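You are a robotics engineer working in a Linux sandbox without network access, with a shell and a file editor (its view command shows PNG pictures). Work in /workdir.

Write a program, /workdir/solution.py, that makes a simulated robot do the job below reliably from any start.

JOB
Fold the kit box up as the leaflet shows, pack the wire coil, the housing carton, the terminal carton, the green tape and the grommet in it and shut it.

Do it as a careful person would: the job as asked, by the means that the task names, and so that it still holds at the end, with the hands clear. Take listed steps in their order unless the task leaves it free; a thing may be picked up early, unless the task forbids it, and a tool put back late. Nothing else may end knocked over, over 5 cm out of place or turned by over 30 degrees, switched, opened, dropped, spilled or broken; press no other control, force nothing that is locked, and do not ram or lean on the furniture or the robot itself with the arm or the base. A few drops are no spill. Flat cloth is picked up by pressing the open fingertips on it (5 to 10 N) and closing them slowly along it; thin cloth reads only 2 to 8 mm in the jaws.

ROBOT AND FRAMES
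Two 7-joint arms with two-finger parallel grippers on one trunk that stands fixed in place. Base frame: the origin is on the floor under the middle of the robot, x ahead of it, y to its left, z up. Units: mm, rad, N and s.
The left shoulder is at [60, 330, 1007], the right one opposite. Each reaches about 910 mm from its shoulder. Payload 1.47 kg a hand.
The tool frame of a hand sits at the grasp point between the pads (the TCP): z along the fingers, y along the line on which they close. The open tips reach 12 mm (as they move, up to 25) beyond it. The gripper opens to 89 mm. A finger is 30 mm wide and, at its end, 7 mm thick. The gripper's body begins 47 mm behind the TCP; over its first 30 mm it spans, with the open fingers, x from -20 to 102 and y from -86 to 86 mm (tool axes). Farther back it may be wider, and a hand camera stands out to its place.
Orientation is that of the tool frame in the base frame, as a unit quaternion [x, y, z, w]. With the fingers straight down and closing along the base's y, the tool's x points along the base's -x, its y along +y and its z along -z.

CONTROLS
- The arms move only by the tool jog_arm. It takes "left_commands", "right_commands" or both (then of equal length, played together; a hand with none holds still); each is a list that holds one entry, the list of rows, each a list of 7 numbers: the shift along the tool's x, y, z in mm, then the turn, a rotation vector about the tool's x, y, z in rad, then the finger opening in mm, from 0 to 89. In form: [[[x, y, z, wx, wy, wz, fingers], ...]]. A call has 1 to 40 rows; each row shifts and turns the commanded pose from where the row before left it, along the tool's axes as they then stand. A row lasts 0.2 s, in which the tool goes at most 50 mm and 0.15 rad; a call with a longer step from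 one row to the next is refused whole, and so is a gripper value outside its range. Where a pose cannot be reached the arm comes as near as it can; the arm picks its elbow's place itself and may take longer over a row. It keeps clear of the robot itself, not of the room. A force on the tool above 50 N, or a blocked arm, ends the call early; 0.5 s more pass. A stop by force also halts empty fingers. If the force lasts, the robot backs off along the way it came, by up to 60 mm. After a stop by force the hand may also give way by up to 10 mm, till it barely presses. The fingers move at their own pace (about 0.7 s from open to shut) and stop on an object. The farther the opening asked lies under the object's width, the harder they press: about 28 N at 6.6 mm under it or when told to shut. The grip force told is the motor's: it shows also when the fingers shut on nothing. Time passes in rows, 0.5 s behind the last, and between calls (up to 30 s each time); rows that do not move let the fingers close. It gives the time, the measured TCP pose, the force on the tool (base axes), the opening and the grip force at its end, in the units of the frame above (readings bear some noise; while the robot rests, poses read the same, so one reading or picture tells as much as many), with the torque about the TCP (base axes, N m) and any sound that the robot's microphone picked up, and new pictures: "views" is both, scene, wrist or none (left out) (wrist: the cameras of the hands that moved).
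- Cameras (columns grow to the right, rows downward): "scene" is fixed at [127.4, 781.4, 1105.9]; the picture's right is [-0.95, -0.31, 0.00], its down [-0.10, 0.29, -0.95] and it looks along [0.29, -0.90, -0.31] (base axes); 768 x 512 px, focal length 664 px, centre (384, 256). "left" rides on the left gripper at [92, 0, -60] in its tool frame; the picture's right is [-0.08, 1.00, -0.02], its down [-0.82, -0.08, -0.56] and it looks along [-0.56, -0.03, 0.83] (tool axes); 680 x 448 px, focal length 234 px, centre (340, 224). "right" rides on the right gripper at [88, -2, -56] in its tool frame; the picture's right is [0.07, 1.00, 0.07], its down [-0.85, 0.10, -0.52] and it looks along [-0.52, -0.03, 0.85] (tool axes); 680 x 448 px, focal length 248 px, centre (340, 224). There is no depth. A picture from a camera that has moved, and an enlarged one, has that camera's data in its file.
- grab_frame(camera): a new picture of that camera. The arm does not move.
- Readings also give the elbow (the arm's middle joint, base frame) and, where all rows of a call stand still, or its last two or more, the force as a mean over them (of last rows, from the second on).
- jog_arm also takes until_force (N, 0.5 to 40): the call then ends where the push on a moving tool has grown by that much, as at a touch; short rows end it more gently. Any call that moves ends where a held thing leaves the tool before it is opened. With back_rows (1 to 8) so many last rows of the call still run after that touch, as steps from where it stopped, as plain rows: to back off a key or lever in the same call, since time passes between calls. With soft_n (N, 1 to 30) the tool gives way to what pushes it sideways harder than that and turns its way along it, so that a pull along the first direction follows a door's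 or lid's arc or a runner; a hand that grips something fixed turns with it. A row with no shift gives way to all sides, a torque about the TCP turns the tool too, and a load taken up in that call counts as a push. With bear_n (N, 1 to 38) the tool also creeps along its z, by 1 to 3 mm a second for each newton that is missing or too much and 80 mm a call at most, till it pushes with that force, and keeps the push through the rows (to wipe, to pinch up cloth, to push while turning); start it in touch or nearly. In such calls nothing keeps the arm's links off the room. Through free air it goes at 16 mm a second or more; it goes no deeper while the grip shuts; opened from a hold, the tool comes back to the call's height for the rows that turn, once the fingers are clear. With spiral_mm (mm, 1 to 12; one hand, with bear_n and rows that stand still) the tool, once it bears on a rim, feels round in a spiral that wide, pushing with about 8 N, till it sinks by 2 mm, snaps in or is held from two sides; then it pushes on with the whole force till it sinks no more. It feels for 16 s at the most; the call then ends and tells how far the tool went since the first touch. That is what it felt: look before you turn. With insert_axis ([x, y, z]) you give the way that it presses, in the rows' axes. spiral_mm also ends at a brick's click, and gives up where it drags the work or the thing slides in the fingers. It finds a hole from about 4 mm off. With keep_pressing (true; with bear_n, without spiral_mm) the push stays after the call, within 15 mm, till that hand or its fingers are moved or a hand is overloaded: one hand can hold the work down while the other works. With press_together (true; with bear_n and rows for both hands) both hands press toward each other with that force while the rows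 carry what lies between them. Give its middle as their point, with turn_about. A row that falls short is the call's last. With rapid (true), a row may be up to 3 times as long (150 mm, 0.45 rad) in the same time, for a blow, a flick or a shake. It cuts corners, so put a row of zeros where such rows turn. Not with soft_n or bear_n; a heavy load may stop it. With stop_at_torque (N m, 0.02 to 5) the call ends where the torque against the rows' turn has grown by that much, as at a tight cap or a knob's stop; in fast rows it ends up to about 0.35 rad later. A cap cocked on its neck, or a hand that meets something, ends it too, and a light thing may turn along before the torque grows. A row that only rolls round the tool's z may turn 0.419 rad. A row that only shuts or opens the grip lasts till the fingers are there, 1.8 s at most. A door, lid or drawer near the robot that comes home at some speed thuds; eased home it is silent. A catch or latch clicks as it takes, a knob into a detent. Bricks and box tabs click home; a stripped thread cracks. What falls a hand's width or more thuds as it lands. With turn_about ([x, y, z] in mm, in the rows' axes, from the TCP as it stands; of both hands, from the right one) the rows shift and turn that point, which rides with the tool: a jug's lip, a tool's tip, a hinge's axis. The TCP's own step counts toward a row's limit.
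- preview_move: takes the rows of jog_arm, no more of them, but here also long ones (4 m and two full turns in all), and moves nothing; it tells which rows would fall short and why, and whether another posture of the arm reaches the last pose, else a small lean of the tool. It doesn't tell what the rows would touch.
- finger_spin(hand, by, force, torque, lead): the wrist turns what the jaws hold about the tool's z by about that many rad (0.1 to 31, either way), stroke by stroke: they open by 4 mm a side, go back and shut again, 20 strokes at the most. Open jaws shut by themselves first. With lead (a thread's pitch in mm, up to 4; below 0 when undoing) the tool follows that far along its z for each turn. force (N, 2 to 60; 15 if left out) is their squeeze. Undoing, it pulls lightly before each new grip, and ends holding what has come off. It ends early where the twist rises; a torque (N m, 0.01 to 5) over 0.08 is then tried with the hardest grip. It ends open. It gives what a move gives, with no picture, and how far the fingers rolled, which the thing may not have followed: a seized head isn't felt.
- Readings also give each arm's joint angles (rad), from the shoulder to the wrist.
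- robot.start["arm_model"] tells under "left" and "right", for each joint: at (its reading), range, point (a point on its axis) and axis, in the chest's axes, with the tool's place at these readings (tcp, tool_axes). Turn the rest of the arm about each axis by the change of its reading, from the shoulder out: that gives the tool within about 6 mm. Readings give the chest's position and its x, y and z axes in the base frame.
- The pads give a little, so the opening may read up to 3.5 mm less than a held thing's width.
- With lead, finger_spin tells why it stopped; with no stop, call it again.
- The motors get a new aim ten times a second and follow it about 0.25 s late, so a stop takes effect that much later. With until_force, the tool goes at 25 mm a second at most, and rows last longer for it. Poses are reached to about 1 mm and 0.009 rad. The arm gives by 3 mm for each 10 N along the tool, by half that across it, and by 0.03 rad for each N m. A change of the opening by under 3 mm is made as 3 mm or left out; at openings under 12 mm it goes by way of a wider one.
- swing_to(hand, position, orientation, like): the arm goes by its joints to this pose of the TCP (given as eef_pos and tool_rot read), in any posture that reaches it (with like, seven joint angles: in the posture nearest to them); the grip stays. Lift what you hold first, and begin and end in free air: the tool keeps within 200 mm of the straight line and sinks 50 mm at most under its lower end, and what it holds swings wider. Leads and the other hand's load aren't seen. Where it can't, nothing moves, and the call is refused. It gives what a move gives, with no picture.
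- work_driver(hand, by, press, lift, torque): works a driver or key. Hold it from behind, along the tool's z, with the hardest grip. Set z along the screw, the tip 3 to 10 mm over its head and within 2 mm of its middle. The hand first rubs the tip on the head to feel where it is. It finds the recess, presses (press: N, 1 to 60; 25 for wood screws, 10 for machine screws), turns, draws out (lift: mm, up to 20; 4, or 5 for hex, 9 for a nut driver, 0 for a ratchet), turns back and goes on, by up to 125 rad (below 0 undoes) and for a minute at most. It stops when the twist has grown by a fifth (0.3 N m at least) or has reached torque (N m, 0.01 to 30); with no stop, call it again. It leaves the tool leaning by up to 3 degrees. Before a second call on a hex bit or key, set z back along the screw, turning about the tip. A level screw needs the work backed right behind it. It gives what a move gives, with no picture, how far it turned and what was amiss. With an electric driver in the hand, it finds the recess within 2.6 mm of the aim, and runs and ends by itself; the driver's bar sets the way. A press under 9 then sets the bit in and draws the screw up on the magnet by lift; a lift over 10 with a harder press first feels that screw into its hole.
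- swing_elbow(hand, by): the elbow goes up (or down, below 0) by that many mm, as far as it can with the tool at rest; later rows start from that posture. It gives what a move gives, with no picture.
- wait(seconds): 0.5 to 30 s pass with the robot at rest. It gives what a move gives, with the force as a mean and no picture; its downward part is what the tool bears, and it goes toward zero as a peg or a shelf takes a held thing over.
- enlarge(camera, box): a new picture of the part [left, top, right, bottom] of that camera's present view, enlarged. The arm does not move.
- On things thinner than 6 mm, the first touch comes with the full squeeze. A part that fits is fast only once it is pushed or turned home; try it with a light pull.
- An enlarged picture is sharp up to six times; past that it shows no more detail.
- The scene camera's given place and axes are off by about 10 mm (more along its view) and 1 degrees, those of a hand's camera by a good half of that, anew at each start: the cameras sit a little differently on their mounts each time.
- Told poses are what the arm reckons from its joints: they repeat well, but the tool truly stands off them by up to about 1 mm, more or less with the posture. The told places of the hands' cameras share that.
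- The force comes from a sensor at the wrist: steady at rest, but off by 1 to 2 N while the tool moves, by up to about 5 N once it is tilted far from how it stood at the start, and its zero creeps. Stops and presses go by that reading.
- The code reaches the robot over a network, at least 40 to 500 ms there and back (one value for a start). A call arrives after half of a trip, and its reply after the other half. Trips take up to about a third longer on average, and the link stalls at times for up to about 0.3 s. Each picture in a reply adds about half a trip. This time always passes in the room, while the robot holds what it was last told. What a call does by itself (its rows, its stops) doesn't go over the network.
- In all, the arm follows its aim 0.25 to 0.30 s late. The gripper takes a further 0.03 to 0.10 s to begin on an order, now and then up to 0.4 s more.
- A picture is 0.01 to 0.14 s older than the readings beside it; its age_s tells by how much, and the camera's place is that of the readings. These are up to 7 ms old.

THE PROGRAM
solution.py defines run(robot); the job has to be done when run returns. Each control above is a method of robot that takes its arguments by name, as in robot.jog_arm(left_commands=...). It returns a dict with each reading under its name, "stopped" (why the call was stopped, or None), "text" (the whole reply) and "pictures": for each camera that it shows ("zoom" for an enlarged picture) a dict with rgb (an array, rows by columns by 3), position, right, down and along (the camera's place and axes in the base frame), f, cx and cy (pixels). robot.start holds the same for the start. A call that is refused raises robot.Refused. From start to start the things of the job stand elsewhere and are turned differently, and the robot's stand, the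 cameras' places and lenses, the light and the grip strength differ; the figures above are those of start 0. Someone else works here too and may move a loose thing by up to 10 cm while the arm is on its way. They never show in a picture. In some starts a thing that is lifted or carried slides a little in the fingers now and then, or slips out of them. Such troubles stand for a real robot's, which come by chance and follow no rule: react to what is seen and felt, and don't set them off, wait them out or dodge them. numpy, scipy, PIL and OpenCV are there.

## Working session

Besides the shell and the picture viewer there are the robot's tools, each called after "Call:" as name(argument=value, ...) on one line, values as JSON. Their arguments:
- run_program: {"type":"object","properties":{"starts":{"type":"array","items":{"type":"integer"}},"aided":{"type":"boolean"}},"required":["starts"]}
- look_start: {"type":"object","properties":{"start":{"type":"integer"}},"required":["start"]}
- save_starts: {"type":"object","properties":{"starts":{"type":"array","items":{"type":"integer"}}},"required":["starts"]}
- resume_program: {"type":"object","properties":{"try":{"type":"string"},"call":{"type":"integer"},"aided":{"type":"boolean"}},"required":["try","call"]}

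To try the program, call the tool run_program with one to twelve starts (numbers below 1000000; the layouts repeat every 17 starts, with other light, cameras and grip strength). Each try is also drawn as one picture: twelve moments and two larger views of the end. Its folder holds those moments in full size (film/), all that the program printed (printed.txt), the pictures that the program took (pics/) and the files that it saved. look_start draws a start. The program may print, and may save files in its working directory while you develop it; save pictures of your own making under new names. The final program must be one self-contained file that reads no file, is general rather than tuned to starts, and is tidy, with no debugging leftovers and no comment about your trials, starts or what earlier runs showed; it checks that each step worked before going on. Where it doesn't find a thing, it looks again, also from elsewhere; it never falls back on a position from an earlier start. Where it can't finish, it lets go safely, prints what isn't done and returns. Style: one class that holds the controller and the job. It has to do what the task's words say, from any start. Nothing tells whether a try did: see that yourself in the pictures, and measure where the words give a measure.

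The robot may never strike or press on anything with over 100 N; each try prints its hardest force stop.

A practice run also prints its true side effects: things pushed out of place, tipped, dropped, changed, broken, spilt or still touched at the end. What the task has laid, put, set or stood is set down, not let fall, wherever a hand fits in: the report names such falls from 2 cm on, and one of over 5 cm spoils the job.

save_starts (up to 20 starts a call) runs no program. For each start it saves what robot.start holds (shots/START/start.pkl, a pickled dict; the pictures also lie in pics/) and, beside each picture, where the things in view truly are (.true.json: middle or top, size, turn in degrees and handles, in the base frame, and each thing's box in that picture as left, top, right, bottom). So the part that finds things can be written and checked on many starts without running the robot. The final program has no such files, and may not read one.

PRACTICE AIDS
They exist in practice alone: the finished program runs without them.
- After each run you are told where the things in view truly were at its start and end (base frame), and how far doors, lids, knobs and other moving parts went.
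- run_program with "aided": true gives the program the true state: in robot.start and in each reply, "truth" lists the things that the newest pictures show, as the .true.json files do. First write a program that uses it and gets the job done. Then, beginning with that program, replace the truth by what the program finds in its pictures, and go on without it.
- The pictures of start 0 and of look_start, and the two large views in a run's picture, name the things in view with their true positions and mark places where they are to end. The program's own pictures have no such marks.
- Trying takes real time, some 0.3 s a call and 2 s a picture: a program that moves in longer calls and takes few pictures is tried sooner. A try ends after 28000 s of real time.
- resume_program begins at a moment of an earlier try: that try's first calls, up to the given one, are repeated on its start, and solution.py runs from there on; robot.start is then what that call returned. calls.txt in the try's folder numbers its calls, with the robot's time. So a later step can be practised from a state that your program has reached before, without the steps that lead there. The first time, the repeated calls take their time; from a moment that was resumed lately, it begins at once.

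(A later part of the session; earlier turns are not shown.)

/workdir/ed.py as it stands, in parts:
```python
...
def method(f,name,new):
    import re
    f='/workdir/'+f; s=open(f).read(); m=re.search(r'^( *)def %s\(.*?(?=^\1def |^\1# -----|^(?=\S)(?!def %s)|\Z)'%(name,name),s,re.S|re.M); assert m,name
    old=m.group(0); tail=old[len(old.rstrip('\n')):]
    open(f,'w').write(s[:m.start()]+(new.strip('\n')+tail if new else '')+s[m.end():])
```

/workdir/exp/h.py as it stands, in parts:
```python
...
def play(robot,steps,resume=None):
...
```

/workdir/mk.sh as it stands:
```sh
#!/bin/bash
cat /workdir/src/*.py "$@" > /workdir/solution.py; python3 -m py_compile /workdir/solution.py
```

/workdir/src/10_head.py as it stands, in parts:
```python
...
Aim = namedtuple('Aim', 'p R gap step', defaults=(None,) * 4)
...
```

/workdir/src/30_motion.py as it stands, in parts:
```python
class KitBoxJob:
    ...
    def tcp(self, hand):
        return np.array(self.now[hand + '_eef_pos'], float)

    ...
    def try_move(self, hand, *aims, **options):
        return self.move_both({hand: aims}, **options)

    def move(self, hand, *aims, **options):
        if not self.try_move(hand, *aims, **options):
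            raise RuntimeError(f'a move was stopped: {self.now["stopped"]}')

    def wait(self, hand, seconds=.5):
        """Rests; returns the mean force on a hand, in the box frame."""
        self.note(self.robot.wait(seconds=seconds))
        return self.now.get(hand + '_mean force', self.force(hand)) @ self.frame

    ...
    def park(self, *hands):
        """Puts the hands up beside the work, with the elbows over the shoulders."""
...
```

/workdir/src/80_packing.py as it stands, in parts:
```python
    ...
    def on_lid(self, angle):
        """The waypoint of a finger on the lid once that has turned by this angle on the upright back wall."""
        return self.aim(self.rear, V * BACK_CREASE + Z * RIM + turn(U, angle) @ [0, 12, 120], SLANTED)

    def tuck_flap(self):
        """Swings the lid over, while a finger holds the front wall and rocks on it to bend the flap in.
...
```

```bash
cd /workdir && cat src/70_folding.py src/80_packing.py
```

```text
    # ------------------------------------------------------------------ folding

    def press(self, hand, force, aim=STAY):
        """Bears on what lies under the fingertips with this box frame force, on the way to a waypoint and after it."""
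        force = self.frame @ force
        axis = self.press_axis[hand] = unit(self.give(hand) @ force)
        self.try_move(hand, aim, *[STAY] * 6, swing=.06, bear_n=float(force @ axis), keep_pressing=True,
                      insert_axis=[*map(float, axis @ self.sent[hand][1])])

    def release(self, hand):
        """Ends a press."""
        if hand in self.press_axis:
            self.sync(hand)
            away = Aim(self.tcp(hand) - self.press_axis.pop(hand) * 45, gap=self.gap[hand] + 4)
            self.try_move(hand, away, step=10)
            self.sync(hand)

    def pin(self, hand, u, v, sideways=0):
        """Holds the box down by its floor, with the hand leaning to its own side."""
        side = self.side(hand)
        self.travel(hand, self.aim(hand, U * u + side * v + Z * 17, upright(-side, side, 40), 50), 90)
        self.press(hand, U * sideways - Z * 30)

    def edge_pose(self, hand, edge, place, load=(0, 0, 0), finger=-1, share=1, yaw=-3.5, roll=5.5, step=None):
        """The waypoint that sets the narrow face of one of the two fingers against an edge of the card.

        The place is counted outward and upward from the edge as it lies flat. As the share goes
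        to zero, the hand shuts and stands up straight.
        """
        local = np.column_stack([edge.out, edge.along, Z])
        tilt = local @ turn(Z, yaw * share) @ turn(X, roll * share) @ turn(Y, -1) @ local.T
        to_finger = edge.along * 29 * finger * share
        tip = edge.point + edge.out * place[0] + Z * place[1] + to_finger + tilt @ (edge.out * 15.5 - to_finger)
        return self.aim(hand, tip, tilt @ upright(edge.camera), 50 * share * (share > .25), step, load)

    def catch_edge(self, hand, edge, push):
        """Pushes one finger's sharp corner against an edge, to lift it and hand it on to the other finger's face.

        Returns the edge where it was felt, and the waypoints of that lift.
        """
        def low(place, load=(0, 0, 0), step=None):
            return self.edge_pose(hand, edge, place, load, 1, 1, 3.5, -1, step)

        self.move(hand, low((-20, CARD + 5)))
        if self.touch(hand, 11):
            edge = edge._replace(point=edge.point + Z * np.clip(self.tip(hand)[2] - CARD - .8, -2, 1.5))
        lead = [low((-20, CARD + 5)), low((5, CARD + 5)), STAY, low((5, 0), Z * 2), low((0, 0), Z * 2 + edge.out)]
        depth = 0
        for _ in range(4):
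            self.move(hand, *lead, low((depth, 0), edge.out * (push + 1.5) + Z * 3, 4))
            force, lead = self.force(hand) @ self.frame, []
            felt = force @ edge.out - .4 * max(0, force[2])
            depth -= np.clip((push - felt) * .7, -3, 5)
            if felt > push - 4:
                edge = edge._replace(point=edge.point + edge.out * depth)
                break
        walk = ((0, 3), 1, 3.5, 1), ((-.3, 6.5), 1, 3.5, 5.5), ((-.3, 6.5), 1, 0, 5.5), ((-.3, 1), -1, -3.5, 5.5)
        return edge, [self.edge_pose(hand, edge, place, edge.out * push - Z, finger, 1, yaw, roll)
                      for place, finger, yaw, roll in walk]

    def fold_side(self, sign):
        """Folds a side wall so far inward that it springs back to upright; tells whether it was felt to the end."""
        out, length = U * sign, SIDE_EDGE - SIDE_CREASE
        outside = self.to_base(out * 165)
        hand = self.front if self.reach(self.front, outside) < REACH - 10 else self.nearer(outside)
        self.measure(hand)
        edge = Edge(out * SIDE_EDGE - self.side(hand) * 28, out, -self.side(hand), U)
        self.travel(hand, self.aim(hand, edge.point + Z * 25, gap=50), 70)
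        self.pin(OTHER[hand], -35 * sign, 45, 5 * sign)
        edge, aims = self.catch_edge(hand, edge, 12)

        def against(angle, load, clear=0):
            radial, normal = out * cos(angle) + Z * sin(angle), out * sin(angle) - Z * cos(angle)
            point = radial * length - Z * 10 if angle < 90 else radial * (length - 10) + Z * CARD / 2
            point = point + normal * (CARD / 2 + clear)
            apart = edge._replace(point=edge.point - edge.along * np.interp(angle, [60, 115], [0, 55]))
            share = np.interp(angle, [52, 85], [1, 0])
            return self.edge_pose(hand, apart, (point @ out - length, point[2]), normal * load, share=share)

        for angle in np.arange(14, 53, 7.5):
            place = length * (cos(angle) - 1), length * sin(angle) - np.interp(angle, [17, 52], [5.5, 9])
            load = out * np.interp(angle, [17, 52], [12, 3]) - Z * np.interp(angle, [17, 35], [2, 1])
            aims.append(self.edge_pose(hand, edge, place, load))
        self.move(hand, *aims, *(against(angle, 4) for angle in range(60, 141, 8)))
        if self.wait(hand) @ out < 1.5:
            return False
        for load in range(12, 26, 2):
            self.move(hand, against(150, load), STAY, STAY, STAY)
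            corner = self.tip(hand) - edge.point - out * (15.5 - length) - Z * CARD / 2
            if heading([corner @ out, corner[2]]) > 140:
                break
        self.move(hand, against(150, 9))
        self.wait(hand, 8)
        self.move(hand, *(against(angle, 0, 5) for angle in (139, 127, 115, 102, 90)), against(90, 0, 20))
        points, outward, height = self.outline
        flat = (points[:, 0] * sign < 88) | (abs(points[:, 1]) > 153)
        self.outline = Outline(points[flat], outward[flat], height)
        return True

    def fold_ear(self, hand, sign):
        """Swings an ear inward so far that it springs back to square; tells whether it was felt."""
        side, aims = self.side(hand), []
        hinge = U * sign * SIDE_CREASE + side * EAR_CREASE + Z * 21.5
        for angle in np.linspace(-65, 155, 16):
            along, behind = side * cos(angle) - U * sign * sin(angle), side * sin(angle) + U * sign * cos(angle)
            finger = max(abs(behind) @ [15, 6.5, 0], abs(behind) @ [8, 13, 0])
            aims.append(self.aim(hand, hinge + along * 44 + behind * (finger + CARD / 2)))
        self.travel(hand, aims[0], 70)
        self.move(hand, *aims)
        spring = self.wait(hand, 2)
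        self.move(hand, *aims[:-8:-1], Aim(aims[-7].p + Z * 60))
        return (spring - self.wait(hand, 1)) @ behind > .25

    def straddle(self, v, z, gap, lean, step=5):
        """The waypoint of the front hand astride the front wall, with its inner fingertip at this place."""
        middle = V * v + Z * z - (V * cos(lean) + Z * sin(lean)) * gap / 2
        return self.aim(self.front, middle, upright(U, -V, lean), gap, step)

    def raise_front(self):
        """Lifts the front panel by its edge until the inner wall hangs over the ears; tells whether it is felt there."""
        hand = self.front
        edge = Edge(V * FRONT_EDGE, -V, U, -V)
        self.travel(hand, self.aim(hand, edge.point + Z * 25, upright(-V), 50), 90)
        edge, aims = self.catch_edge(hand, edge, 8)
        for inward, z, push in ((1.3, 9.5, 6), (5.3, 23, 4.5), (12.4, 36, 3.5), (24.3, 49, 3), (40.6, 60, 3)):
            aims += [self.edge_pose(hand, edge, (-inward, z), -V * push, step=8), STAY]
        for inward, z, share in ((59.4, 70, .5), (79.5, 82, 0), (103, 85.5, 0), (126, 82.5, 0), (140, 74.5, 0), (144.5, 66, 0)):
            load = Z * 2 * (1 - share) - V * (1 + share)
            aims.append(self.edge_pose(hand, edge, (-inward, z), load, share=share, step=8))
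        self.move(hand, *aims)
        if self.wait(hand)[2] < 1.5:
            return False
        self.move(hand, *(self.straddle(-63, 64, gap, 0, None) for gap in range(0, 61, 12)), STAY)
        return True

    def roll_inner_wall(self):
        """Closes the inner wall on the front wall and presses its tabs home; tells whether the wall stands."""
        hand = self.front
        for pose in ((-60, 64, 60, 20), (-56, 60, 58, 20), (-55, 52, 54, 20), (-55, 44, 52, 20), (-58, 35, 48, 20),
                     (-62, 27, 42, 16), (-68, 20, 33, 12), (-63, 8, 36, 0)):
            self.move(hand, self.straddle(*pose), STAY)
            if np.linalg.norm(self.force(hand)) > 22:
                break
        else:
            self.move(hand, *(self.straddle(gap - 98, 7, gap, 0) for gap in (28, 22, 16, 8, 0)), STAY, STAY)
        if self.width(hand) < 12:
            self.move(hand, self.straddle(-80, 14, 30, 0), STAY, self.aim(hand, [0, FRONT_WALL, 64], gap=30),
                      self.aim(hand, [0, FRONT_WALL + 3, 62]), STAY, STAY)
            self.press(hand, -Z * 27)
            stands = abs(self.tip(hand)[2] - RIM - 1) < 4
            self.release(hand)
            if stands:
                return True
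        self.move(hand, self.straddle(-62, 100, 85, 20, 15), self.straddle(-62, 68, 85, 20))
        return False

    def pinch_front(self):
        """Takes the box by its front wall; tells whether the wall is in the fingers."""
        hand = self.front
        self.measure(hand)
        self.travel(hand, self.aim(hand, [0, FRONT_WALL, 62], gap=36), 75)
        self.move(hand, STAY, self.aim(hand, [0, FRONT_WALL, 15], gap=36), self.aim(hand, [0, FRONT_WALL, 15]), STAY, STAY)
        return 6 < self.width(hand) < 13

    def on_flap(self, lid, flap=0, gap=0, back=0, tilt=0):
        """The waypoint of the rear hand on the flap, at these angles of the lid, the flap and the whole box."""
        along = turn(U, tilt + lid + flap) @ V
        return self.aim(self.rear, tilted(tilt, lid_point(lid, 0, FLAP_CREASE)) + along * (16 + back), axes(-along, U), gap)

    def raise_back(self):
        """Tilts the box to take its flap, and swings the lid up taut so that the back wall folds; tells whether it held."""
        hand = self.rear

        def box(tilt):
            return self.aim(self.front, tilted(tilt, V * FRONT_WALL + Z * 15), turn(U, tilt) @ DOWN)

        if not 6 < self.width(self.front) < 13:
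            insist('the front wall was not in the fingers', self.pinch_front)
        self.travel(hand, self.on_flap(-5, 0, 80, 75, 22), 190)
        self.move(self.front, *map(box, range(2, 23, 2)))
        if not any(self.pinch_card(hand, self.on_flap(sag, 0, 80, 60, 22), STAY, self.on_flap(sag, 0, 80, 0, 22),
                                   self.on_flap(sag, tilt=22)) for sag in (-5, -12, 0)):
            self.move(self.front, *map(box, range(20, -1, -2)))
            return False
        tilts = range(22, -1, -2)
        self.move_both({self.front: [box(tilt) for tilt in tilts],
                        hand: [self.on_flap(28 - 1.5 * tilt, back=3, tilt=tilt) for tilt in tilts]})
        self.move(hand, *(self.on_flap(lid, back=3) for lid in range(35, 96, 6)))
        self.wait(hand, 8)
        held = self.width(hand) > 1.2
        self.move(hand, *map(self.on_flap, range(89, 34, -6)), self.on_flap(35, 0, 60), STAY, self.on_flap(35, 0, 60, 70))
        return held

    def pinch_card(self, hand, *aims):
        """Goes through waypoints that end in a pinch; backs out again unless the fingers hold card."""
        self.move(hand, *aims, STAY, STAY)
        if 1.2 < self.width(hand) < 6:
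            return True
        self.move(hand, *aims[-2::-1])
        return False

    def fold_wing(self, sign, lid):
        """Twists a wing of the lid, which rests at this angle, so far that it springs back to square."""
        hand, frame = self.rear, turn(U, lid)

        def pinch(angle, gap=0, back=0, slant=None):
            slant = slant or np.interp(angle, [15, 130], [8, 42])
            across = frame @ (U * sign * cos(angle) + Z * sin(angle))
            away = frame @ V * cos(slant) + across * sin(slant)
            tip = lid_point(lid, sign * WING_CREASE, 301) + across * 29 + away * back
            return self.aim(hand, tip, axes(-away, -across), gap)

        self.move(hand, Aim(self.to_base([0, 400, 240])))
        if not self.pinch_card(hand, pinch(0, 80, 70), STAY, pinch(0, 80), pinch(0)):
            return False
        self.move(hand, *map(pinch, np.linspace(7.5, 150, 20)))
        self.wait(hand, 10)
        held = self.width(hand) > 1.2
        self.move(hand, *(pinch(angle, slant=42) for angle in np.linspace(140, 95, 6)),
                  pinch(95, 24, 0, 42), STAY, pinch(95, 24, 90, 42))
        return held

    def fold_flap(self, lid):
        """Tilts the flap of the lid, which rests at this angle, so far that it springs back to a little under square."""
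        hand, pinch = self.rear, self.on_flap
        self.move(hand, Aim(self.to_base([0, 420, 240])))
        if not self.pinch_card(hand, pinch(lid, 0, 80, 60), STAY, pinch(lid, 0, 80), pinch(lid)):
            return False
        self.move(hand, *(pinch(lid + (3 - lid) * t, 132 * t) for t in np.linspace(0, 1, 14)))
        self.wait(hand, 8)
        held = self.width(hand) > 1.2
        self.move(hand, *(pinch(3 + 17 * t, 132 - 53 * t) for t in np.linspace(0, 1, 7)),
                  pinch(20, 79, 24), STAY, pinch(20, 79, 24, 70))
        return held

    def fold_sides(self):
        for sign in (-1, 1):
            insist('a side wall did not come up', self.fold_side, sign)

    def fold_front(self):
        self.measure(self.front)
        self.travel(self.front, self.aim(self.front, [60, -140, 90]), 90)
        self.pin(self.rear, 0, 50)
        for sign in (1, -1):
            insist('a front ear was not felt', self.fold_ear, self.front, sign)
        insist('the front wall did not come up', self.raise_front)
        insist('the inner wall did not lock', self.roll_inner_wall)
        self.outline, self.folded = TRAY, True

    def fold_back(self):
        insist('the front wall was not in the fingers', self.pinch_front)
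        for sign in (1, -1):
            insist('a back ear was not felt', self.fold_ear, self.rear, sign)
        insist('the back wall did not come up', self.raise_back)

    def fold_lid(self):
        rests = 33, 21, 45
        for sign in (-1, 1):
            if not any(self.fold_wing(sign, lid) for lid in rests):
                raise RuntimeError('a wing was not in the fingers')
        if not any(map(self.fold_flap, rests)):
            raise RuntimeError('the flap was not in the fingers')
        self.move(self.front, Aim(gap=30), STAY, STAY)
        self.measure(self.front)

    # ------------------------------------------------------------------ packing and shutting

    def slot(self, name):
        """A part's place in the box and its heading there, in the base frame."""
        u, v, angle = PARTS[name].slot
        return self.to_base([u, v, 0]), heading(self.frame @ level(angle))

    def misplaced(self, name):
        """About how far the outline of a part lies from its place in the box; endless if it is outside."""
        seen, (middle, angle) = self.parts[name], self.slot(name)
        if not self.by_box(seen.middle, -12):
            return np.inf
        return np.linalg.norm(seen.middle - middle) + ('carton' in name) * abs(wrap(seen.angle - angle, 180)) / 2

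    def pack_part(self, hand, name):
        """Carries a part to its place in the box, or to a free spot if it cannot be taken as it has to go in."""
        grip, (middle, angle) = self.best_grip(hand, name, folded=True), self.slot(name)
        if name != 'wire coil':
            angle = self.bearing(hand, middle) + wrap(angle - self.bearing(hand, middle), 180)
        if not grip.fits:
            middle, angle = self.free_spot(hand, name, self.origin, self.frame), heading(grip.R[:, 0])
        if not (self.transfer(hand, name, grip, middle, angle - heading(grip.R[:, 0])) and grip.fits):
            self.measure(hand)

    def pack(self):
        """Packs the parts in turn until each has been seen in its place; every retry allows it more slack."""
        slack, checked = dict.fromkeys(PARTS, 3), set()
        for _ in range(45):
            due = [name for name in PARTS if name not in checked or self.misplaced(name) > slack[name] + 8]
            if not due:
                return
            name = due[0]
            hand, view = self.inspect(name)
            if self.by_box(self.parts[name].middle):
                self.locate(hand, view)
                self.note_parts([view], [name])
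            if self.misplaced(name) < slack[name]:
                checked.add(name)
            else:
                checked.discard(name)
                slack[name] *= 1.7
                self.pack_part(hand, name)
        raise RuntimeError('the parts did not all get into the box')

    def under_lid(self, angle, v):
        """The waypoint of a finger outside this point of the lid, which is in line with the back wall at this angle."""
        return self.aim(self.rear, lid_point(angle, 0, v, -12), SLANTED)

    def on_lid(self, angle):
        """The waypoint of a finger on the lid once that has turned by this angle on the upright back wall."""
        return self.aim(self.rear, V * BACK_CREASE + Z * RIM + turn(U, angle) @ [0, 12, 120], SLANTED)

    def tuck_flap(self):
        """Swings the lid over, while a finger holds the front wall and rocks on it to bend the flap in.

        Tells whether the flap went in; if not, the lid is let up again.
        """
        hand = self.rear
        self.measure(self.front)
        self.travel(self.front, self.aim(self.front, [0, -99, RIM + 4], upright(-V, -V, 30)), 90)
        self.press(self.front, -Z * 15)
        self.travel(hand, self.aim(hand, [0, 365, 9], SCOOP), 190)
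        scoop = [self.aim(hand, [0, v, z], SCOOP, step=13) for v, z in ((316, 9), (316, 9), (315, 50), (301, 90))]
        rise = [self.under_lid(*place) for place in ((45, 307), (60, 275), (75, 240), (92, 215))]
        self.move(hand, STAY, *scoop, *rise, step=20)
        self.wait(hand, 8)
        self.move(hand, *map(self.on_lid, (2, 10, 20, 30)))
        tucked = self.try_move(hand, *map(self.on_lid, range(35, 71, 5)), until_force=12)
        if tucked:
            self.press(self.front, -Z * 15, self.aim(self.front, self.tip(self.front), upright(-V, -V, 12)))
            tucked = self.try_move(hand, *map(self.on_lid, (74, 78, 82)), until_force=12)
        if not tucked:
            self.move(hand, Aim(self.tcp(hand) + Z * 30), *map(self.on_lid, (30, 15, 0)), *rise[::-1], step=20)
        self.release(self.front)
        self.move(self.front, Aim(self.tcp(self.front) - self.frame[:, 1] * 60))
        return tucked

    def shut_lid(self):
        """Tucks the flap in and presses the lid home; tells whether the lid was felt there and stays down."""
        hand = self.rear
        if not self.tuck_flap():
            return False
        felt = not self.try_move(hand, self.on_lid(88), self.on_lid(100), until_force=9)
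        self.move(hand, self.on_lid(90))
        self.park(self.front)
        self.wait(hand, 6)
        self.move(hand, self.on_lid(84))
        self.wait(hand, 4)
        spring = self.wait(hand, 1)
        self.move(hand, Aim(self.tcp(hand) + Z * 190))
        return felt and (spring - self.wait(hand, 1))[2] < .6

    def shut(self):
        insist('the lid did not shut', self.shut_lid)

    # ------------------------------------------------------------------ the job

    def let_go(self):
        """Sets down what a hand still carries, opens the fingers and takes the hands clear."""
        for hand in HANDS:
            with contextlib.suppress(RuntimeError, self.robot.Refused):
                self.release(hand)
                self.sync(hand)
                if self.holds(hand) and self.width(hand) > 13:
                    self.touch(hand, self.tip(hand)[2], step=5, force=3)
                self.move(hand, Aim(gap=self.width(hand) + 20), STAY)
        for hand in HANDS:
            with contextlib.suppress(RuntimeError, self.robot.Refused):
                self.park(hand)

    def run(self):
        steps = {'finding the things': self.survey, 'laying the blank out': self.lay_out,
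                 'folding the sides': self.fold_sides, 'folding the front': self.fold_front,
                 'folding the back': self.fold_back, 'folding the wings and the flap': self.fold_lid,
                 'packing the parts': self.pack, 'shutting the box': self.shut}
        for number, step in enumerate(steps.values()):
            try:
                step()
            except (RuntimeError, self.robot.Refused) as trouble:
                print(f'Stopped, because {trouble}. Not done: {", ".join(list(steps)[number:])}.')
                break
        self.let_go()


def run(robot):
    KitBoxJob(robot).run()
```

```bash
cd /workdir && cat exp/h.py exp/r.py exp/rs.py exp/drop.py ed.py; ls runs | tail -30
```

```text
import pickle, traceback, time, os
np.set_printoptions(precision=1, suppress=True, linewidth=220)
SH={'left side':'LS','right side':'RS','left front ear':'lfe','right front ear':'rfe','left back ear':'lbe','right back ear':'rbe','front wall':'FW','wall top':'top','inner wall':'in','back wall':'BW','lid':'lid','lid flap':'flap','left lid wing':'lw','right lid wing':'rw'}
LOG=open('log.txt','w')
def log(*a): print(*a,file=LOG,flush=True)
class Spy:
    def __init__(s,r,n=0): s.r=r; s.n=n; s.start=r.start; s.Refused=r.Refused; s.T={}; s.live={}; s.ey=(0,0); s.fmax=0; s.take(r.start)
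    def take(s,r):
        if 'truth' in r: s.live={t['name']:t for t in r['truth']}; s.T.update(s.live)
        if 'right_elbow' in r: s.ey=min(s.ey,(r['right_elbow'][1],s.n))
    def __getattr__(s,k):
        def f(**kw):
            s.kw=kw; s.n+=1; r=getattr(s.r,k)(**kw); s.take(r)
            if r.get('stopped') and 'changed by as much' not in r['text'] or r.get('heard'): log('   !',s.n,r.get('stopped'),r.get('heard'))
            return r
        return f
def boxpose(L):
    t=L['kit box']; A=[(0,0)]; C=[t['centre'][:2]]
    for k,a in [('left side',(-91.6,0)),('right side',(91.6,0)),('back wall',(0,96.6)),('front wall',(0,-96.6))]:
        if 'kit box '+k in L: A.append(a); C.append(L['kit box '+k]['pivot'][:2])
    for k in ('lid','lid flap','inner wall'):
        if 'kit box '+k in L:
            c=np.array(L['kit box '+k]['centre'][:2]); A.append((0,(c-C[0])@turn(Z,t['yaw'])[:2,1])); C.append(c)
    A=np.array(A,float); C=np.array(C); a=A-A.mean(0); c=C-C.mean(0)
    yaw=np.degrees(np.arctan2((a[:,0]*c[:,1]-a[:,1]*c[:,0]).sum(),(a*c).sum())) if len(A)>1 else t['yaw']
    return np.array([*(C.mean(0)-turn(Z,yaw)[:2,:2]@A.mean(0)),0]),yaw
def show(j,tag,h=None):
    S=j.robot; last=j.__dict__.setdefault('last',{}); ch={k:v['now'] for k,v in sorted(S.live.items()) if 'now' in v and abs(v['now']-last.get(k,0))>1.5}; last.update(ch); t=S.live.get('kit box'); b=''
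    if t:
        o,yaw=boxpose(S.live); e=np.array([*j.to_box(o)[:2],wrap(yaw+90-heading(j.frame[:,1]),180),t['tilt']])
        if abs(e-last.get('box',9)).max()>.9: last['box']=e; b='box %.1f %.1f %.1f'%tuple(e[:3])+(' T%d'%t['tilt'] if t['tilt'] else '')
    log('%d t%.0f'%(S.n,j.now['time_s']),tag,*((h[0],'(%.1f %.1f %.1f)'%tuple(j.tip(h)),'F(%.1f %.1f %.1f)'%tuple(j.force(h)@j.frame),'w%.1f/%.0f'%(j.width(h),j.now[h+'_grip_force'])) if h else ()),' '.join('%s %.0f'%(SH[k[8:]],v) for k,v in ch.items()),b)
import sys
VERBOSE=set('press release catch_edge fold_side fold_ear raise_front roll_inner_wall pinch_front raise_back fold_wing fold_flap pinch_card shut_lid tuck_flap'.split())
_note=KitBoxJob.note
def note(j,r):
    _note(j,r); f=sys._getframe(1); h=None
    while f and f.f_code.co_name in('move_both','try_move','move','touch','g'):
        if 'plans' in f.f_locals: h=j.lasthand=list(f.f_locals['plans'])[-1]
        f=f.f_back
    if f.f_code.co_name in('shut_lid','tuck_flap') and r.get('stopped'): log('    stop:',r['stopped'][:40])
    if f.f_code.co_name in VERBOSE: show(j,'    '+f.f_code.co_name,h or j.__dict__.get('lasthand'))
KitBoxJob.note=note
def trace(name,extra=None,when=None):
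    f=getattr(KitBoxJob,name)
    def g(j,*a,**k):
        r=f(j,*a,**k); h=a[0] if a and isinstance(a[0],str) and a[0] in HANDS else None
        if when and not when(*a): return r
        show(j,'  '+name+' '+' '.join(x for x in a if isinstance(x,str) and x not in HANDS)+(' '+str(extra(j,r,*a,**k)) if extra else ''),h); return r
    setattr(KitBoxJob,name,g)
def parterr(j,n):
    t=j.robot.T.get(n); s=j.parts.get(n)
    return s and '%s %s d%.1f'%(j.to_box(s.middle)[:2].round(),np.array(s.size).round(),s.doubt)+(' err %s z%.0f %s'%(((s.middle-t['centre'])@j.frame)[:2],t['centre'][2]-j.origin[2],'T%d'%t['tilt'] if t.get('tilt') else '') if t else '')
trace('fit_outline',lambda j,r,*a,**k:'%.2f'%r[0])
trace('inspect',lambda j,r,n:parterr(j,n)); trace('seek'); trace('drag')
trace('take',lambda j,r,h,n,g:'%s room%.0f w%.1f'%(r,g.room,g.width)); trace('set_down',lambda j,r,h,tcp,*a:'%s dz%.1f'%(r,j.tcp(h)[2]-tcp[2])); trace('transfer',lambda j,r,h,n,*a:'%s %s'%(r,parterr(j,n)))
trace('work_pose',lambda j,r:'%s %.0f -> %s %.0f strain %.0f'%(j.origin,heading(j.frame[:,1])-90,r[0],heading(r[1][:,1])-90,j.strain(r[0][None],r[1])[0]))
trace('survey',lambda j,r:'dz %.1f '%(j.origin[2]-j.robot.T.get('kit box',{}).get('foot_top_z',[0])[0])+' | '.join(parterr(j,n) or '-' for n in PARTS))
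trace('wait',lambda j,r,h,*a:'%.2f %.2f %.2f'%tuple(r),lambda h,s=0:s>.6)
_mb=KitBoxJob.move_both
def move_both(j,plans,*a,**k):
    r=_mb(j,plans,*a,**k)
    if not r and 'arm fell short' in j.now['stopped']: log('   ! short',j.robot.n,j.now['stopped'],j.now['text'].split('time_s')[0][:200].replace('\n',' '))
    return r
KitBoxJob.move_both=move_both
VIEWS=[]
_photo=KitBoxJob.photo
def photo(j,h):
    v=_photo(j,h); VIEWS.append(dict({k:x for k,x in v.items() if k!='clear'},n=j.robot.n,truth=dict(j.robot.live),origin=j.origin.copy(),frame=j.frame.copy(),outline=tuple(j.outline))); return v
KitBoxJob.photo=photo
def play(robot,steps,resume=None):
    S=Spy(robot)
    if resume:
        j=KitBoxJob.__new__(KitBoxJob); d=pickle.load(open(resume,'rb')); S.n=d.pop('n'); S.T=dict(d.pop('T'),**S.T); j.__dict__.update(d,robot=S,outline=Outline(*d['outline']),parts={k:Sighting(*v) for k,v in d['parts'].items()}); j.note(robot.start)
    else: j=KitBoxJob(S)
    done=[]
    try:
        for s in steps:
            (getattr(j,s) if isinstance(s,str) else lambda:s(j))(); name=s if isinstance(s,str) else s.__name__
            show(j,'== '+name); done.append('%s:%d'%(name,S.n))
            pickle.dump(dict(j.__dict__,robot=None,outline=tuple(j.outline),n=S.n,T=S.T,parts={k:tuple(v) for k,v in j.parts.items()},now={k:v for k,v in j.now.items() if k!='pictures'}),open('state_%s.pkl'%name,'wb'))
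    except Exception as e:
        log(traceback.format_exc()); print('FAILED',S.n,repr(e)[:200],[f.name for f in traceback.extract_tb(e.__traceback__)][1:])
        log(j.now.get('text','').split('time_s')[0], [l for l in j.now.get('text','').split('\n') if 'short' in l or 'reach' in l])
        for h in HANDS: show(j,'fail',h); log(j.joints(h))
    pickle.dump(VIEWS,open('views.pkl','wb')); print(*done,'elbow %.0f@%d'%S.ey); return j
ALL=['survey','lay_out','fold_sides','fold_front','fold_back','fold_lid','pack','shut','let_go']
def run(robot):
    j=play(robot,ALL); j.wait('left',20)
def run(robot):
    j=play(robot,['shut','let_go'],resume='/workdir/runs/065_start65/state_pack.pkl'); j.wait('left',20)

DROPPED={}
_tr=KitBoxJob.transfer
def transfer(j,hand,name,*a):
    j.carrying=name if j.folded and DROPPED.get(name,0)<NDROP else None
    j.drop_row=RNG.randint(0,ROWS); 
    return _tr(j,hand,name,*a)
KitBoxJob.transfer=transfer
_mb2=KitBoxJob.move_both
def move_both(j,plans,step=45,swing=.14,**k):
    f=sys._getframe(1)
    while f and f.f_code.co_name!='set_down': f=f.f_back
    if f and j.__dict__.get('carrying') and 'until_force' not in k:
        (h,aims),=plans.items(); P=j.path(h,aims,step,swing); n=max(1,int(len(P)*(1-RNG.rand()**2*.7)+.5))
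        _mb2(j,{h:P[:n]+[STAY]},49,.149); g=j.gap[h]
        j.note(j.robot.jog_arm(**{h+'_commands':[[[0]*6+[min(89,j.width(h)+(24 if 'coil' in j.carrying else 6))]]*3+[[0]*6+[float(g)]]]}))
        log('   DROP',j.carrying,j.tip(h)); DROPPED[j.carrying]=DROPPED.get(j.carrying,0)+1; j.carrying=None
        return _mb2(j,{h:P[n:]+[STAY]},49,.149)
    return _mb2(j,plans,step,swing,**k)
KitBoxJob.move_both=move_both
RNG=np.random.RandomState(); NDROP=1; ROWS=10
def sub(f,a,b):
    f='/workdir/'+f; s=open(f).read(); assert s.count(a)==1,(f,a,s.count(a)); open(f,'w').write(s.replace(a,b))
def method(f,name,new):
    import re
    f='/workdir/'+f; s=open(f).read(); m=re.search(r'^( *)def %s\(.*?(?=^\1def |^\1# -----|^(?=\S)(?!def %s)|\Z)'%(name,name),s,re.S|re.M); assert m,name
    old=m.group(0); tail=old[len(old.rstrip('\n')):]
    open(f,'w').write(s[:m.start()]+(new.strip('\n')+tail if new else '')+s[m.end():])
058_start44
059_start44
060_start44
061_start44
062_start44
063_start37
063_start40
063_start42
063_start45
063_start46
063_start47
063_start48
063_start49
063_start50
063_start51
064_start48
065_start52
065_start53
065_start54
065_start55
065_start56
065_start58
065_start59
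065_start60
065_start61
065_start62
065_start64
065_start65
066_start53
067_start65
```

```bash
cd /workdir && tail -32 runs/067_start65/log.txt; tail -20 runs/067_start65/calls.txt | cut -c1-200
```

```text
248 t578   fit_outline  0.97  
250 t585     press r (-1.6 -99.1 52.3) F(1.6 -2.8 13.5) w0.0/22  
252 t596     tuck_flap l (-0.7 104.7 120.1) F(-1.5 1.7 -0.3) w0.0/22 BW 87 lid 7 
253 t604   wait  -1.55 1.53 -0.70 l (-0.6 105.1 120.2) F(-1.5 1.5 -0.7) w0.0/22  
254 t606     tuck_flap l (-0.4 46.9 162.1) F(-0.3 1.8 -0.8) w0.0/22 lid 26 
255 t610     tuck_flap l (-0.7 -11.6 104.6) F(-0.4 1.1 0.1) w0.0/22 lw 89 lid 67 
256 t613     press r (-2.0 -99.4 52.5) F(0.6 -4.2 16.7) w0.0/22 flap 90 
257 t615     tuck_flap l (-0.5 -19.6 81.9) F(-1.2 2.0 1.0) w0.0/22 lid 80 flap 104 
258 t617     release r (13.2 -100.8 82.8) F(-0.1 -1.4 0.5) w2.7/0 flap 96 
   ! short 258 the right arm fell short by 11 mm 
259 t618     tuck_flap r (13.0 -162.1 82.4) F(-0.4 -1.1 0.4) w2.7/0  
    stop: stopped in row 2 (left hand): the force 
260 t620     shut_lid l (-0.2 -22.8 60.1) F(-0.3 0.1 0.6) w0.0/22 lid 93 flap 88 
261 t621     shut_lid l (-0.8 -23.4 63.8) F(-1.0 0.4 -0.8) w0.0/22  
263 t632   wait  -0.84 0.32 -0.79 l (-0.7 -23.5 64.1) F(-0.9 0.4 -0.8) w0.0/22  
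264 t632     shut_lid l (-0.8 -21.5 77.2) F(-1.0 0.4 -0.1) w0.0/23  
265 t637   wait  -0.85 0.49 -0.49 l (-0.3 -21.7 77.1) F(-0.9 0.5 -0.5) w0.0/23  
266 t639   wait  -0.84 0.52 -0.51 l (-0.3 -21.7 77.1) F(-0.9 0.5 -0.5) w0.0/22  
267 t640     shut_lid l (-1.0 -21.3 265.8) F(-1.1 0.5 -1.0) w0.0/23  
268 t642   wait  -1.13 0.54 -0.98 l (-1.0 -21.9 266.3) F(-1.2 0.6 -1.0) w0.0/23  
268 t642 == shut  
271 t648 == let_go  
272 t669   wait  -0.77 0.33 -0.83 l (23.5 504.2 309.6) F(-0.7 0.4 -0.9) w88.7/0  
253 604.5 s wait
254 606.2 s jog_arm
255 610.2 s jog_arm
256 613.3 s jog_arm
257 615.1 s jog_arm
258 616.8 s jog_arm
259 617.9 s jog_arm
260 619.9 s jog_arm
261 620.9 s jog_arm
262 624.8 s jog_arm
263 631.5 s wait
264 632.4 s jog_arm
265 637.1 s wait
266 638.7 s wait
267 640.4 s jog_arm
268 642.1 s wait
269 643.6 s jog_arm
270 644.7 s jog_arm
271 648.4 s jog_arm
272 669.0 s wait
```

```bash
cd /workdir && python3 - <<'E'
from ed import *
method('src/80_packing.py','shut_lid','''
    def shut_lid(self):
        """Tucks the flap in and presses the lid home; tells whether it was felt there and has not risen a while later."""
        hand = self.rear
        if not self.tuck_flap():
            return False
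        home = not self.try_move(hand, self.on_lid(88), self.on_lid(100), until_force=9)
        self.move(hand, self.on_lid(90))
        self.park(self.front)
        self.wait(hand, 6)
        self.move(hand, *map(self.on_lid, (75, 60)))
        free = self.wait(hand, 5)
        clear = self.try_move(hand, *map(self.on_lid, (75, 85)), until_force=5) and (self.wait(hand, 1) - free)[2] < 1.2
        self.move(hand, Aim(self.tcp(hand) + Z * 190))
        return home and clear
''')
E
cat > exp/rs.py <<'E'
def run(robot):
    j=play(robot,['pack','shut','let_go'],resume='/workdir/runs/065_start56/state_fold_lid.pkl'); j.wait('left',20)
E
./mk.sh exp/h.py exp/rs.py; cat runs/065_start56/printed.txt | head -5
```

```text
FAILED 537 RuntimeError('the terminal carton did not get into the box') ['pack', 'g', 'pack_part']
survey:32 lay_out:58 fold_sides:94 fold_front:133 fold_back:162 fold_lid:183 elbow -429
```

Call:
resume_program(try="065_start56", call=183, aided=true)

```text
start 56: the program ran to its end; ended at 747 s after 151 calls; force stops 0; side effects: none; picture: runs/068_start56/film.png
truly, at the start (base frame, mm): kit box middle [552.0, -131.0, 741.0], turned 1.0 degrees; wire coil middle [787.0, -381.0, 749.0]; kit box inside top [552.0, -130.0, 743.0], turned 1.0 degrees; housing carton middle [712.0, 313.0, 755.0], turned -57.0 degrees; terminal carton middle [438.0, -343.0, 753.0], turned 130.0 degrees; green tape middle [542.0, -540.0, 750.0], turned 53.0 degrees; grommet middle [448.0, 308.0, 752.0], turned 115.0 degrees; kit box inner wall middle [555.0, -311.0, 741.0], turned to 0.0 degrees (shut 90.0, open 0.0); kit box left lid wing middle [440.0, 109.0, 741.0], turned to 0.0 degrees (shut 90.0, open 0.0); kit box wall top middle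 [554.0, -282.0, 741.0], turned to -0.0 degrees (shut 90.0, open 0.0); kit box lid middle [548.0, 108.0, 741.0], turned to 0.0 degrees (shut 90.0, open 0.0); kit box front wall middle [554.0, -254.0, 741.0], turned to -0.0 degrees (shut 90.0, open 0.0); kit box left back ear middle [433.0, -12.0, 741.0], turned to 0.0 degrees (shut 90.0, open 0.0); kit box left front ear middle [437.0, -256.0, 741.0], turned to -0.0 degrees (shut 90.0, open 0.0); kit box back wall middle [550.0, -9.0, 741.0], turned to -0.0 degrees (shut 90.0, open 0.0); kit box lid flap middle [546.0, 220.0, 741.0], turned to 0.0 degrees (shut 90.0, open 0.0)
truly, at the end (base frame, mm): kit box inside top [492.0, -121.0, 743.0], turned 6.0 degrees; grommet middle [463.0, -60.0, 755.0], turned 53.0 degrees; kit box wall top middle [502.0, -215.0, 792.0], turned to 91.7 degrees (shut 90.0, open 0.0); kit box front wall middle [502.0, -219.0, 767.0], turned to 89.4 degrees (shut 90.0, open 0.0); kit box inner wall middle [501.0, -211.0, 767.0], turned to 87.5 degrees (shut 90.0, open 0.0); kit box lid flap middle [501.0, -208.0, 765.0], turned to 87.7 degrees (shut 90.0, open 0.0); kit box lid middle [491.0, -117.0, 789.0], turned to 92.4 degrees (shut 90.0, open 0.0); kit box left lid wing middle [405.0, -129.0, 769.0], turned to 88.1 degrees (shut 90.0, open 0.0); kit box left side middle [401.0, -132.0, 767.0], turned to 90.1 degrees (shut 90.0, open 0.0); kit box right lid wing middle [579.0, -111.0, 769.0], turned to 88.3 degrees (shut 90.0, open 0.0); kit box right side middle [583.0, -113.0, 767.0], turned to 90.1 degrees (shut 90.0, open 0.0)
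truly, parts that move: kit box inner wall turns from 90 (shut) to 0 (open) degrees: 0 at the start, 0 to 109.1 on the way, 87.5 at the end; kit box left lid wing turns from 90 (shut) to 0 (open) degrees: 0 at the start, -0.1 to 147.9 on the way, 88.1 at the end; kit box wall top turns from 90 (shut) to 0 (open) degrees: -0 at the start, -0 to 97.2 on the way, 91.7 at the end; kit box lid turns from 90 (shut) to 0 (open) degrees: 0 at the start, -1.5 to 92.4 on the way, 92.4 at the end; kit box front wall turns from 90 (shut) to 0 (open) degrees: -0 at the start, -0 to 90.5 on the way, 89.4 at the end; kit box left back ear turns from 90 (shut) to 0 (open) degrees: 0 at the start, -39.3 to 156.3 on the way, 89.6 at the end; kit box left front ear turns from 90 (shut) to 0 (open) degrees: -0 at the start, -39.3 to 153.5 on the way, 89.6 at the end; kit box back wall turns from 90 (shut) to 0 (open) degrees: -0 at the start, -0 to 89.6 on the way, 89.6 at the end
pack:307 shut:330 let_go:333 elbow -424@188
```

```bash
cd /workdir && cat runs/068_start56/log.txt | cut -c1-190
```

```text
186 t436   inspect wire coil [ 268. -287.] [76. 73.] d0.2 err [0.1 0.3] z9   
190 t447   take wire coil [-22.9 -18.   27.5] room6 w16.0 r (245.3 -302.6 2.5) F(-0.4 0.8 0.1) w13.6/13  
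194 t456   set_down  True dz1.1 r (18.2 -19.2 6.7) F(-0.5 0.4 0.9) w13.6/13  
196 t459   transfer wire coil True [ 38. -38.] [76. 73.] d0.2 err [ 1.8 -0.3] z12  r (18.2 -19.3 72.0) F(-0.4 0.4 -0.4) w39.6/0  
199 t462   inspect wire coil [ 36. -37.] [78. 76.] d0.1 err [0.1 0.6] z12   
199 t462   fit_outline  1.00  
204 t470   inspect housing carton [262. 409.] [76. 52.] d0.3 err [-0.6 -1.2] z15   
208 t479   take housing carton [ 0.   0.  28.5] room12 w51.8 l (261.8 410.2 5.8) F(-0.0 -0.2 0.9) w50.8/16  
   ! 209 stopped in row 22 (left hand): the held thing left the tool; the commanded pose is now the measured one thud
211 t489   set_down  False dz62.0 l (44.0 47.7 69.7) F(0.5 0.0 0.3) w43.6/0 BW 9 
213 t492   transfer housing carton False [262. 409.] [76. 52.] d0.3 err [122.6 232.6] z15  l (44.3 46.1 135.2) F(0.1 -0.3 -0.5) w51.6/0  
216 t495   fit_outline  1.00  
225 t507   seek housing carton  
228 t511   inspect housing carton [140. 176.] [76. 52.] d0.6 err [-0.6 -1.2] z15   
232 t520   take housing carton [ 0.   0.  28.4] room3 w52.2 l (139.5 176.3 5.4) F(-0.1 -0.3 0.4) w50.8/13  
236 t530   set_down  True dz-0.1 l (44.3 46.5 8.5) F(0.1 -0.0 0.6) w50.8/13  
238 t534   transfer housing carton True [44. 47.] [76. 52.] d0.6 err [-0.1 -1.3] z18  l (42.8 48.4 73.5) F(0.3 -0.3 0.0) w59.2/0  
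242 t542   inspect housing carton [44. 49.] [77. 54.] d0.6 err [-0.2  0.4] z18   
242 t542   fit_outline  0.98  
245 t546   inspect terminal carton [ -89. -286.] [64. 44.] d0.3 err [ 0.4 -0.3] z13   
249 t552   take terminal carton [ 0.   0.  29.6] room14 w43.9 r (-90.3 -285.8 5.9) F(0.2 0.9 0.4) w41.6/14  
   ! 250 stopped in row 5 (right hand): the held thing left the tool; the commanded pose is now the measured one None
252 t557   set_down  False dz61.8 r (-45.0 -47.6 70.1) F(-0.2 0.7 0.0) w36.0/0  
254 t559   transfer terminal carton False [ -89. -286.] [64. 44.] d0.3 err [ 3.2 -2.6] z13  r (-46.1 -47.9 135.6) F(-0.4 0.9 -0.3) w44.0/0  
257 t562   fit_outline  1.00  
260 t566   inspect terminal carton [ -92. -283.] [64. 44.] d0.3 err [1.  0.1] z13   
264 t572   take terminal carton [ 0.   0.  29.6] room14 w44.0 r (-92.1 -283.5 5.6) F(-0.7 0.9 0.9) w41.6/14  
268 t581   set_down  True dz-0.2 r (-44.7 -47.5 8.4) F(-0.8 0.3 0.1) w41.6/14  
270 t583   transfer terminal carton True [-45. -48.] [64. 44.] d0.3 err [ 0.3 -0.3] z16  r (-45.1 -47.9 74.6) F(-0.2 0.5 0.0) w50.0/0  
273 t586   inspect terminal carton [-45. -46.] [67. 47.] d0.5 err [0.2 1.3] z16   
273 t586   fit_outline  1.00  
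276 t591   inspect green tape [   8. -421.] [58. 57.] d0.3 err [-0.2 -0. ] z10   
280 t602   take green tape [ 0.   0.  24.7] room9 w57.4 r (7.7 -421.3 3.0) F(-0.4 0.5 0.3) w54.8/21  
284 t612   set_down  True dz0.7 r (-37.8 10.3 6.1) F(-0.5 -0.0 0.0) w54.8/21  
286 t615   transfer green tape True [-38.  11.] [58. 57.] d0.3 err [0.3 1. ] z13  r (-37.5 9.8 72.4) F(-0.4 0.5 0.0) w63.2/0  
289 t619   inspect green tape [-39.   9.] [59. 57.] d0.6 err [-0.7 -0.6] z13   
289 t619   fit_outline  0.98  
293 t625   inspect grommet [  3. 431.] [38. 38.] d0.4 err [ 1.1 -0.9] z12   
297 t632   take grommet [ 0.   0.  25.9] room9 w38.1 l (2.1 431.0 2.5) F(0.1 -0.2 1.1) w38.4/21  
301 t642   set_down  True dz0.5 l (-21.4 63.9 5.4) F(0.1 0.1 1.2) w38.4/21  
303 t645   transfer grommet True [-22.  64.] [38. 38.] d0.4 err [-0.5 -0.8] z15  l (-21.7 63.8 70.8) F(0.1 -0.0 1.1) w46.4/0  
307 t653   inspect grommet [-22.  63.] [36. 34.] d0.8 err [-0.7 -1.4] z15   
307 t653   fit_outline  0.99  
307 t653 == pack  
310 t656   fit_outline  1.00  
312 t662     press r (-2.6 -98.0 52.3) F(-0.3 0.8 15.4) w0.0/16  
314 t672     tuck_flap l (-0.2 104.8 119.8) F(0.9 0.7 1.4) w0.0/16 BW 87 lid 7 box 0.3 -1.2 -0.1
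315 t681   wait  0.23 0.28 1.41 l (-0.5 104.9 119.9) F(0.2 0.3 1.5) w0.0/16  
316 t683     tuck_flap l (-0.6 46.8 162.5) F(-0.2 1.0 1.6) w0.0/16 lid 26 
317 t686     tuck_flap l (-0.4 -12.1 104.8) F(0.6 0.4 2.2) w0.0/16 lid 67 
318 t690     press r (-2.6 -98.9 52.2) F(-0.6 -1.8 15.4) w0.0/17 flap 91 
319 t691     tuck_flap l (-0.2 -20.3 82.2) F(0.2 1.2 4.1) w0.0/16 lid 80 flap 105 
320 t693     release r (13.1 -103.1 81.7) F(-1.0 1.0 0.1) w2.8/0 flap 95 box 0.5 -0.2 0.1
   ! short 320 the right arm fell short by 11 mm 
321 t694     tuck_flap r (13.5 -163.0 82.1) F(-0.9 1.0 0.2) w2.8/0  
    stop: stopped in row 2 (left hand): the force 
322 t696     shut_lid l (0.6 -23.0 61.2) F(0.3 0.4 3.1) w0.0/16 lid 92 flap 88 
323 t696     shut_lid l (-0.8 -23.6 63.9) F(0.6 -0.3 1.6) w0.0/17  
325 t707   wait  0.37 -0.21 1.54 l (-0.6 -23.6 64.3) F(0.5 -0.3 1.6) w0.0/17  
326 t708     shut_lid l (0.0 -2.7 122.9) F(0.1 -0.5 1.6) w0.0/16 BW 90 lbe 90 
327 t714   wait  -0.03 -0.52 1.69 l (-0.1 -2.8 122.9) F(-0.0 -0.4 1.8) w0.0/16  
328 t717     shut_lid l (-0.7 -21.7 75.1) F(0.2 -0.4 1.6) w0.0/16  
329 t719   wait  0.09 -0.43 1.59 l (-0.7 -21.7 75.1) F(0.0 -0.5 1.6) w0.0/17  
330 t721     shut_lid l (-0.1 -21.9 264.4) F(0.3 -0.1 1.5) w0.0/17  
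330 t721 == shut  
333 t726 == let_go  
334 t747   wait  -0.13 -0.48 0.74 l (41.3 509.8 308.4) F(-0.1 -0.5 0.9) w88.8/0  
```

```bash
cd /workdir && cp -r src old/src_068 && ./mk.sh exp/h.py exp/r.py
```

```text
(no output)
```

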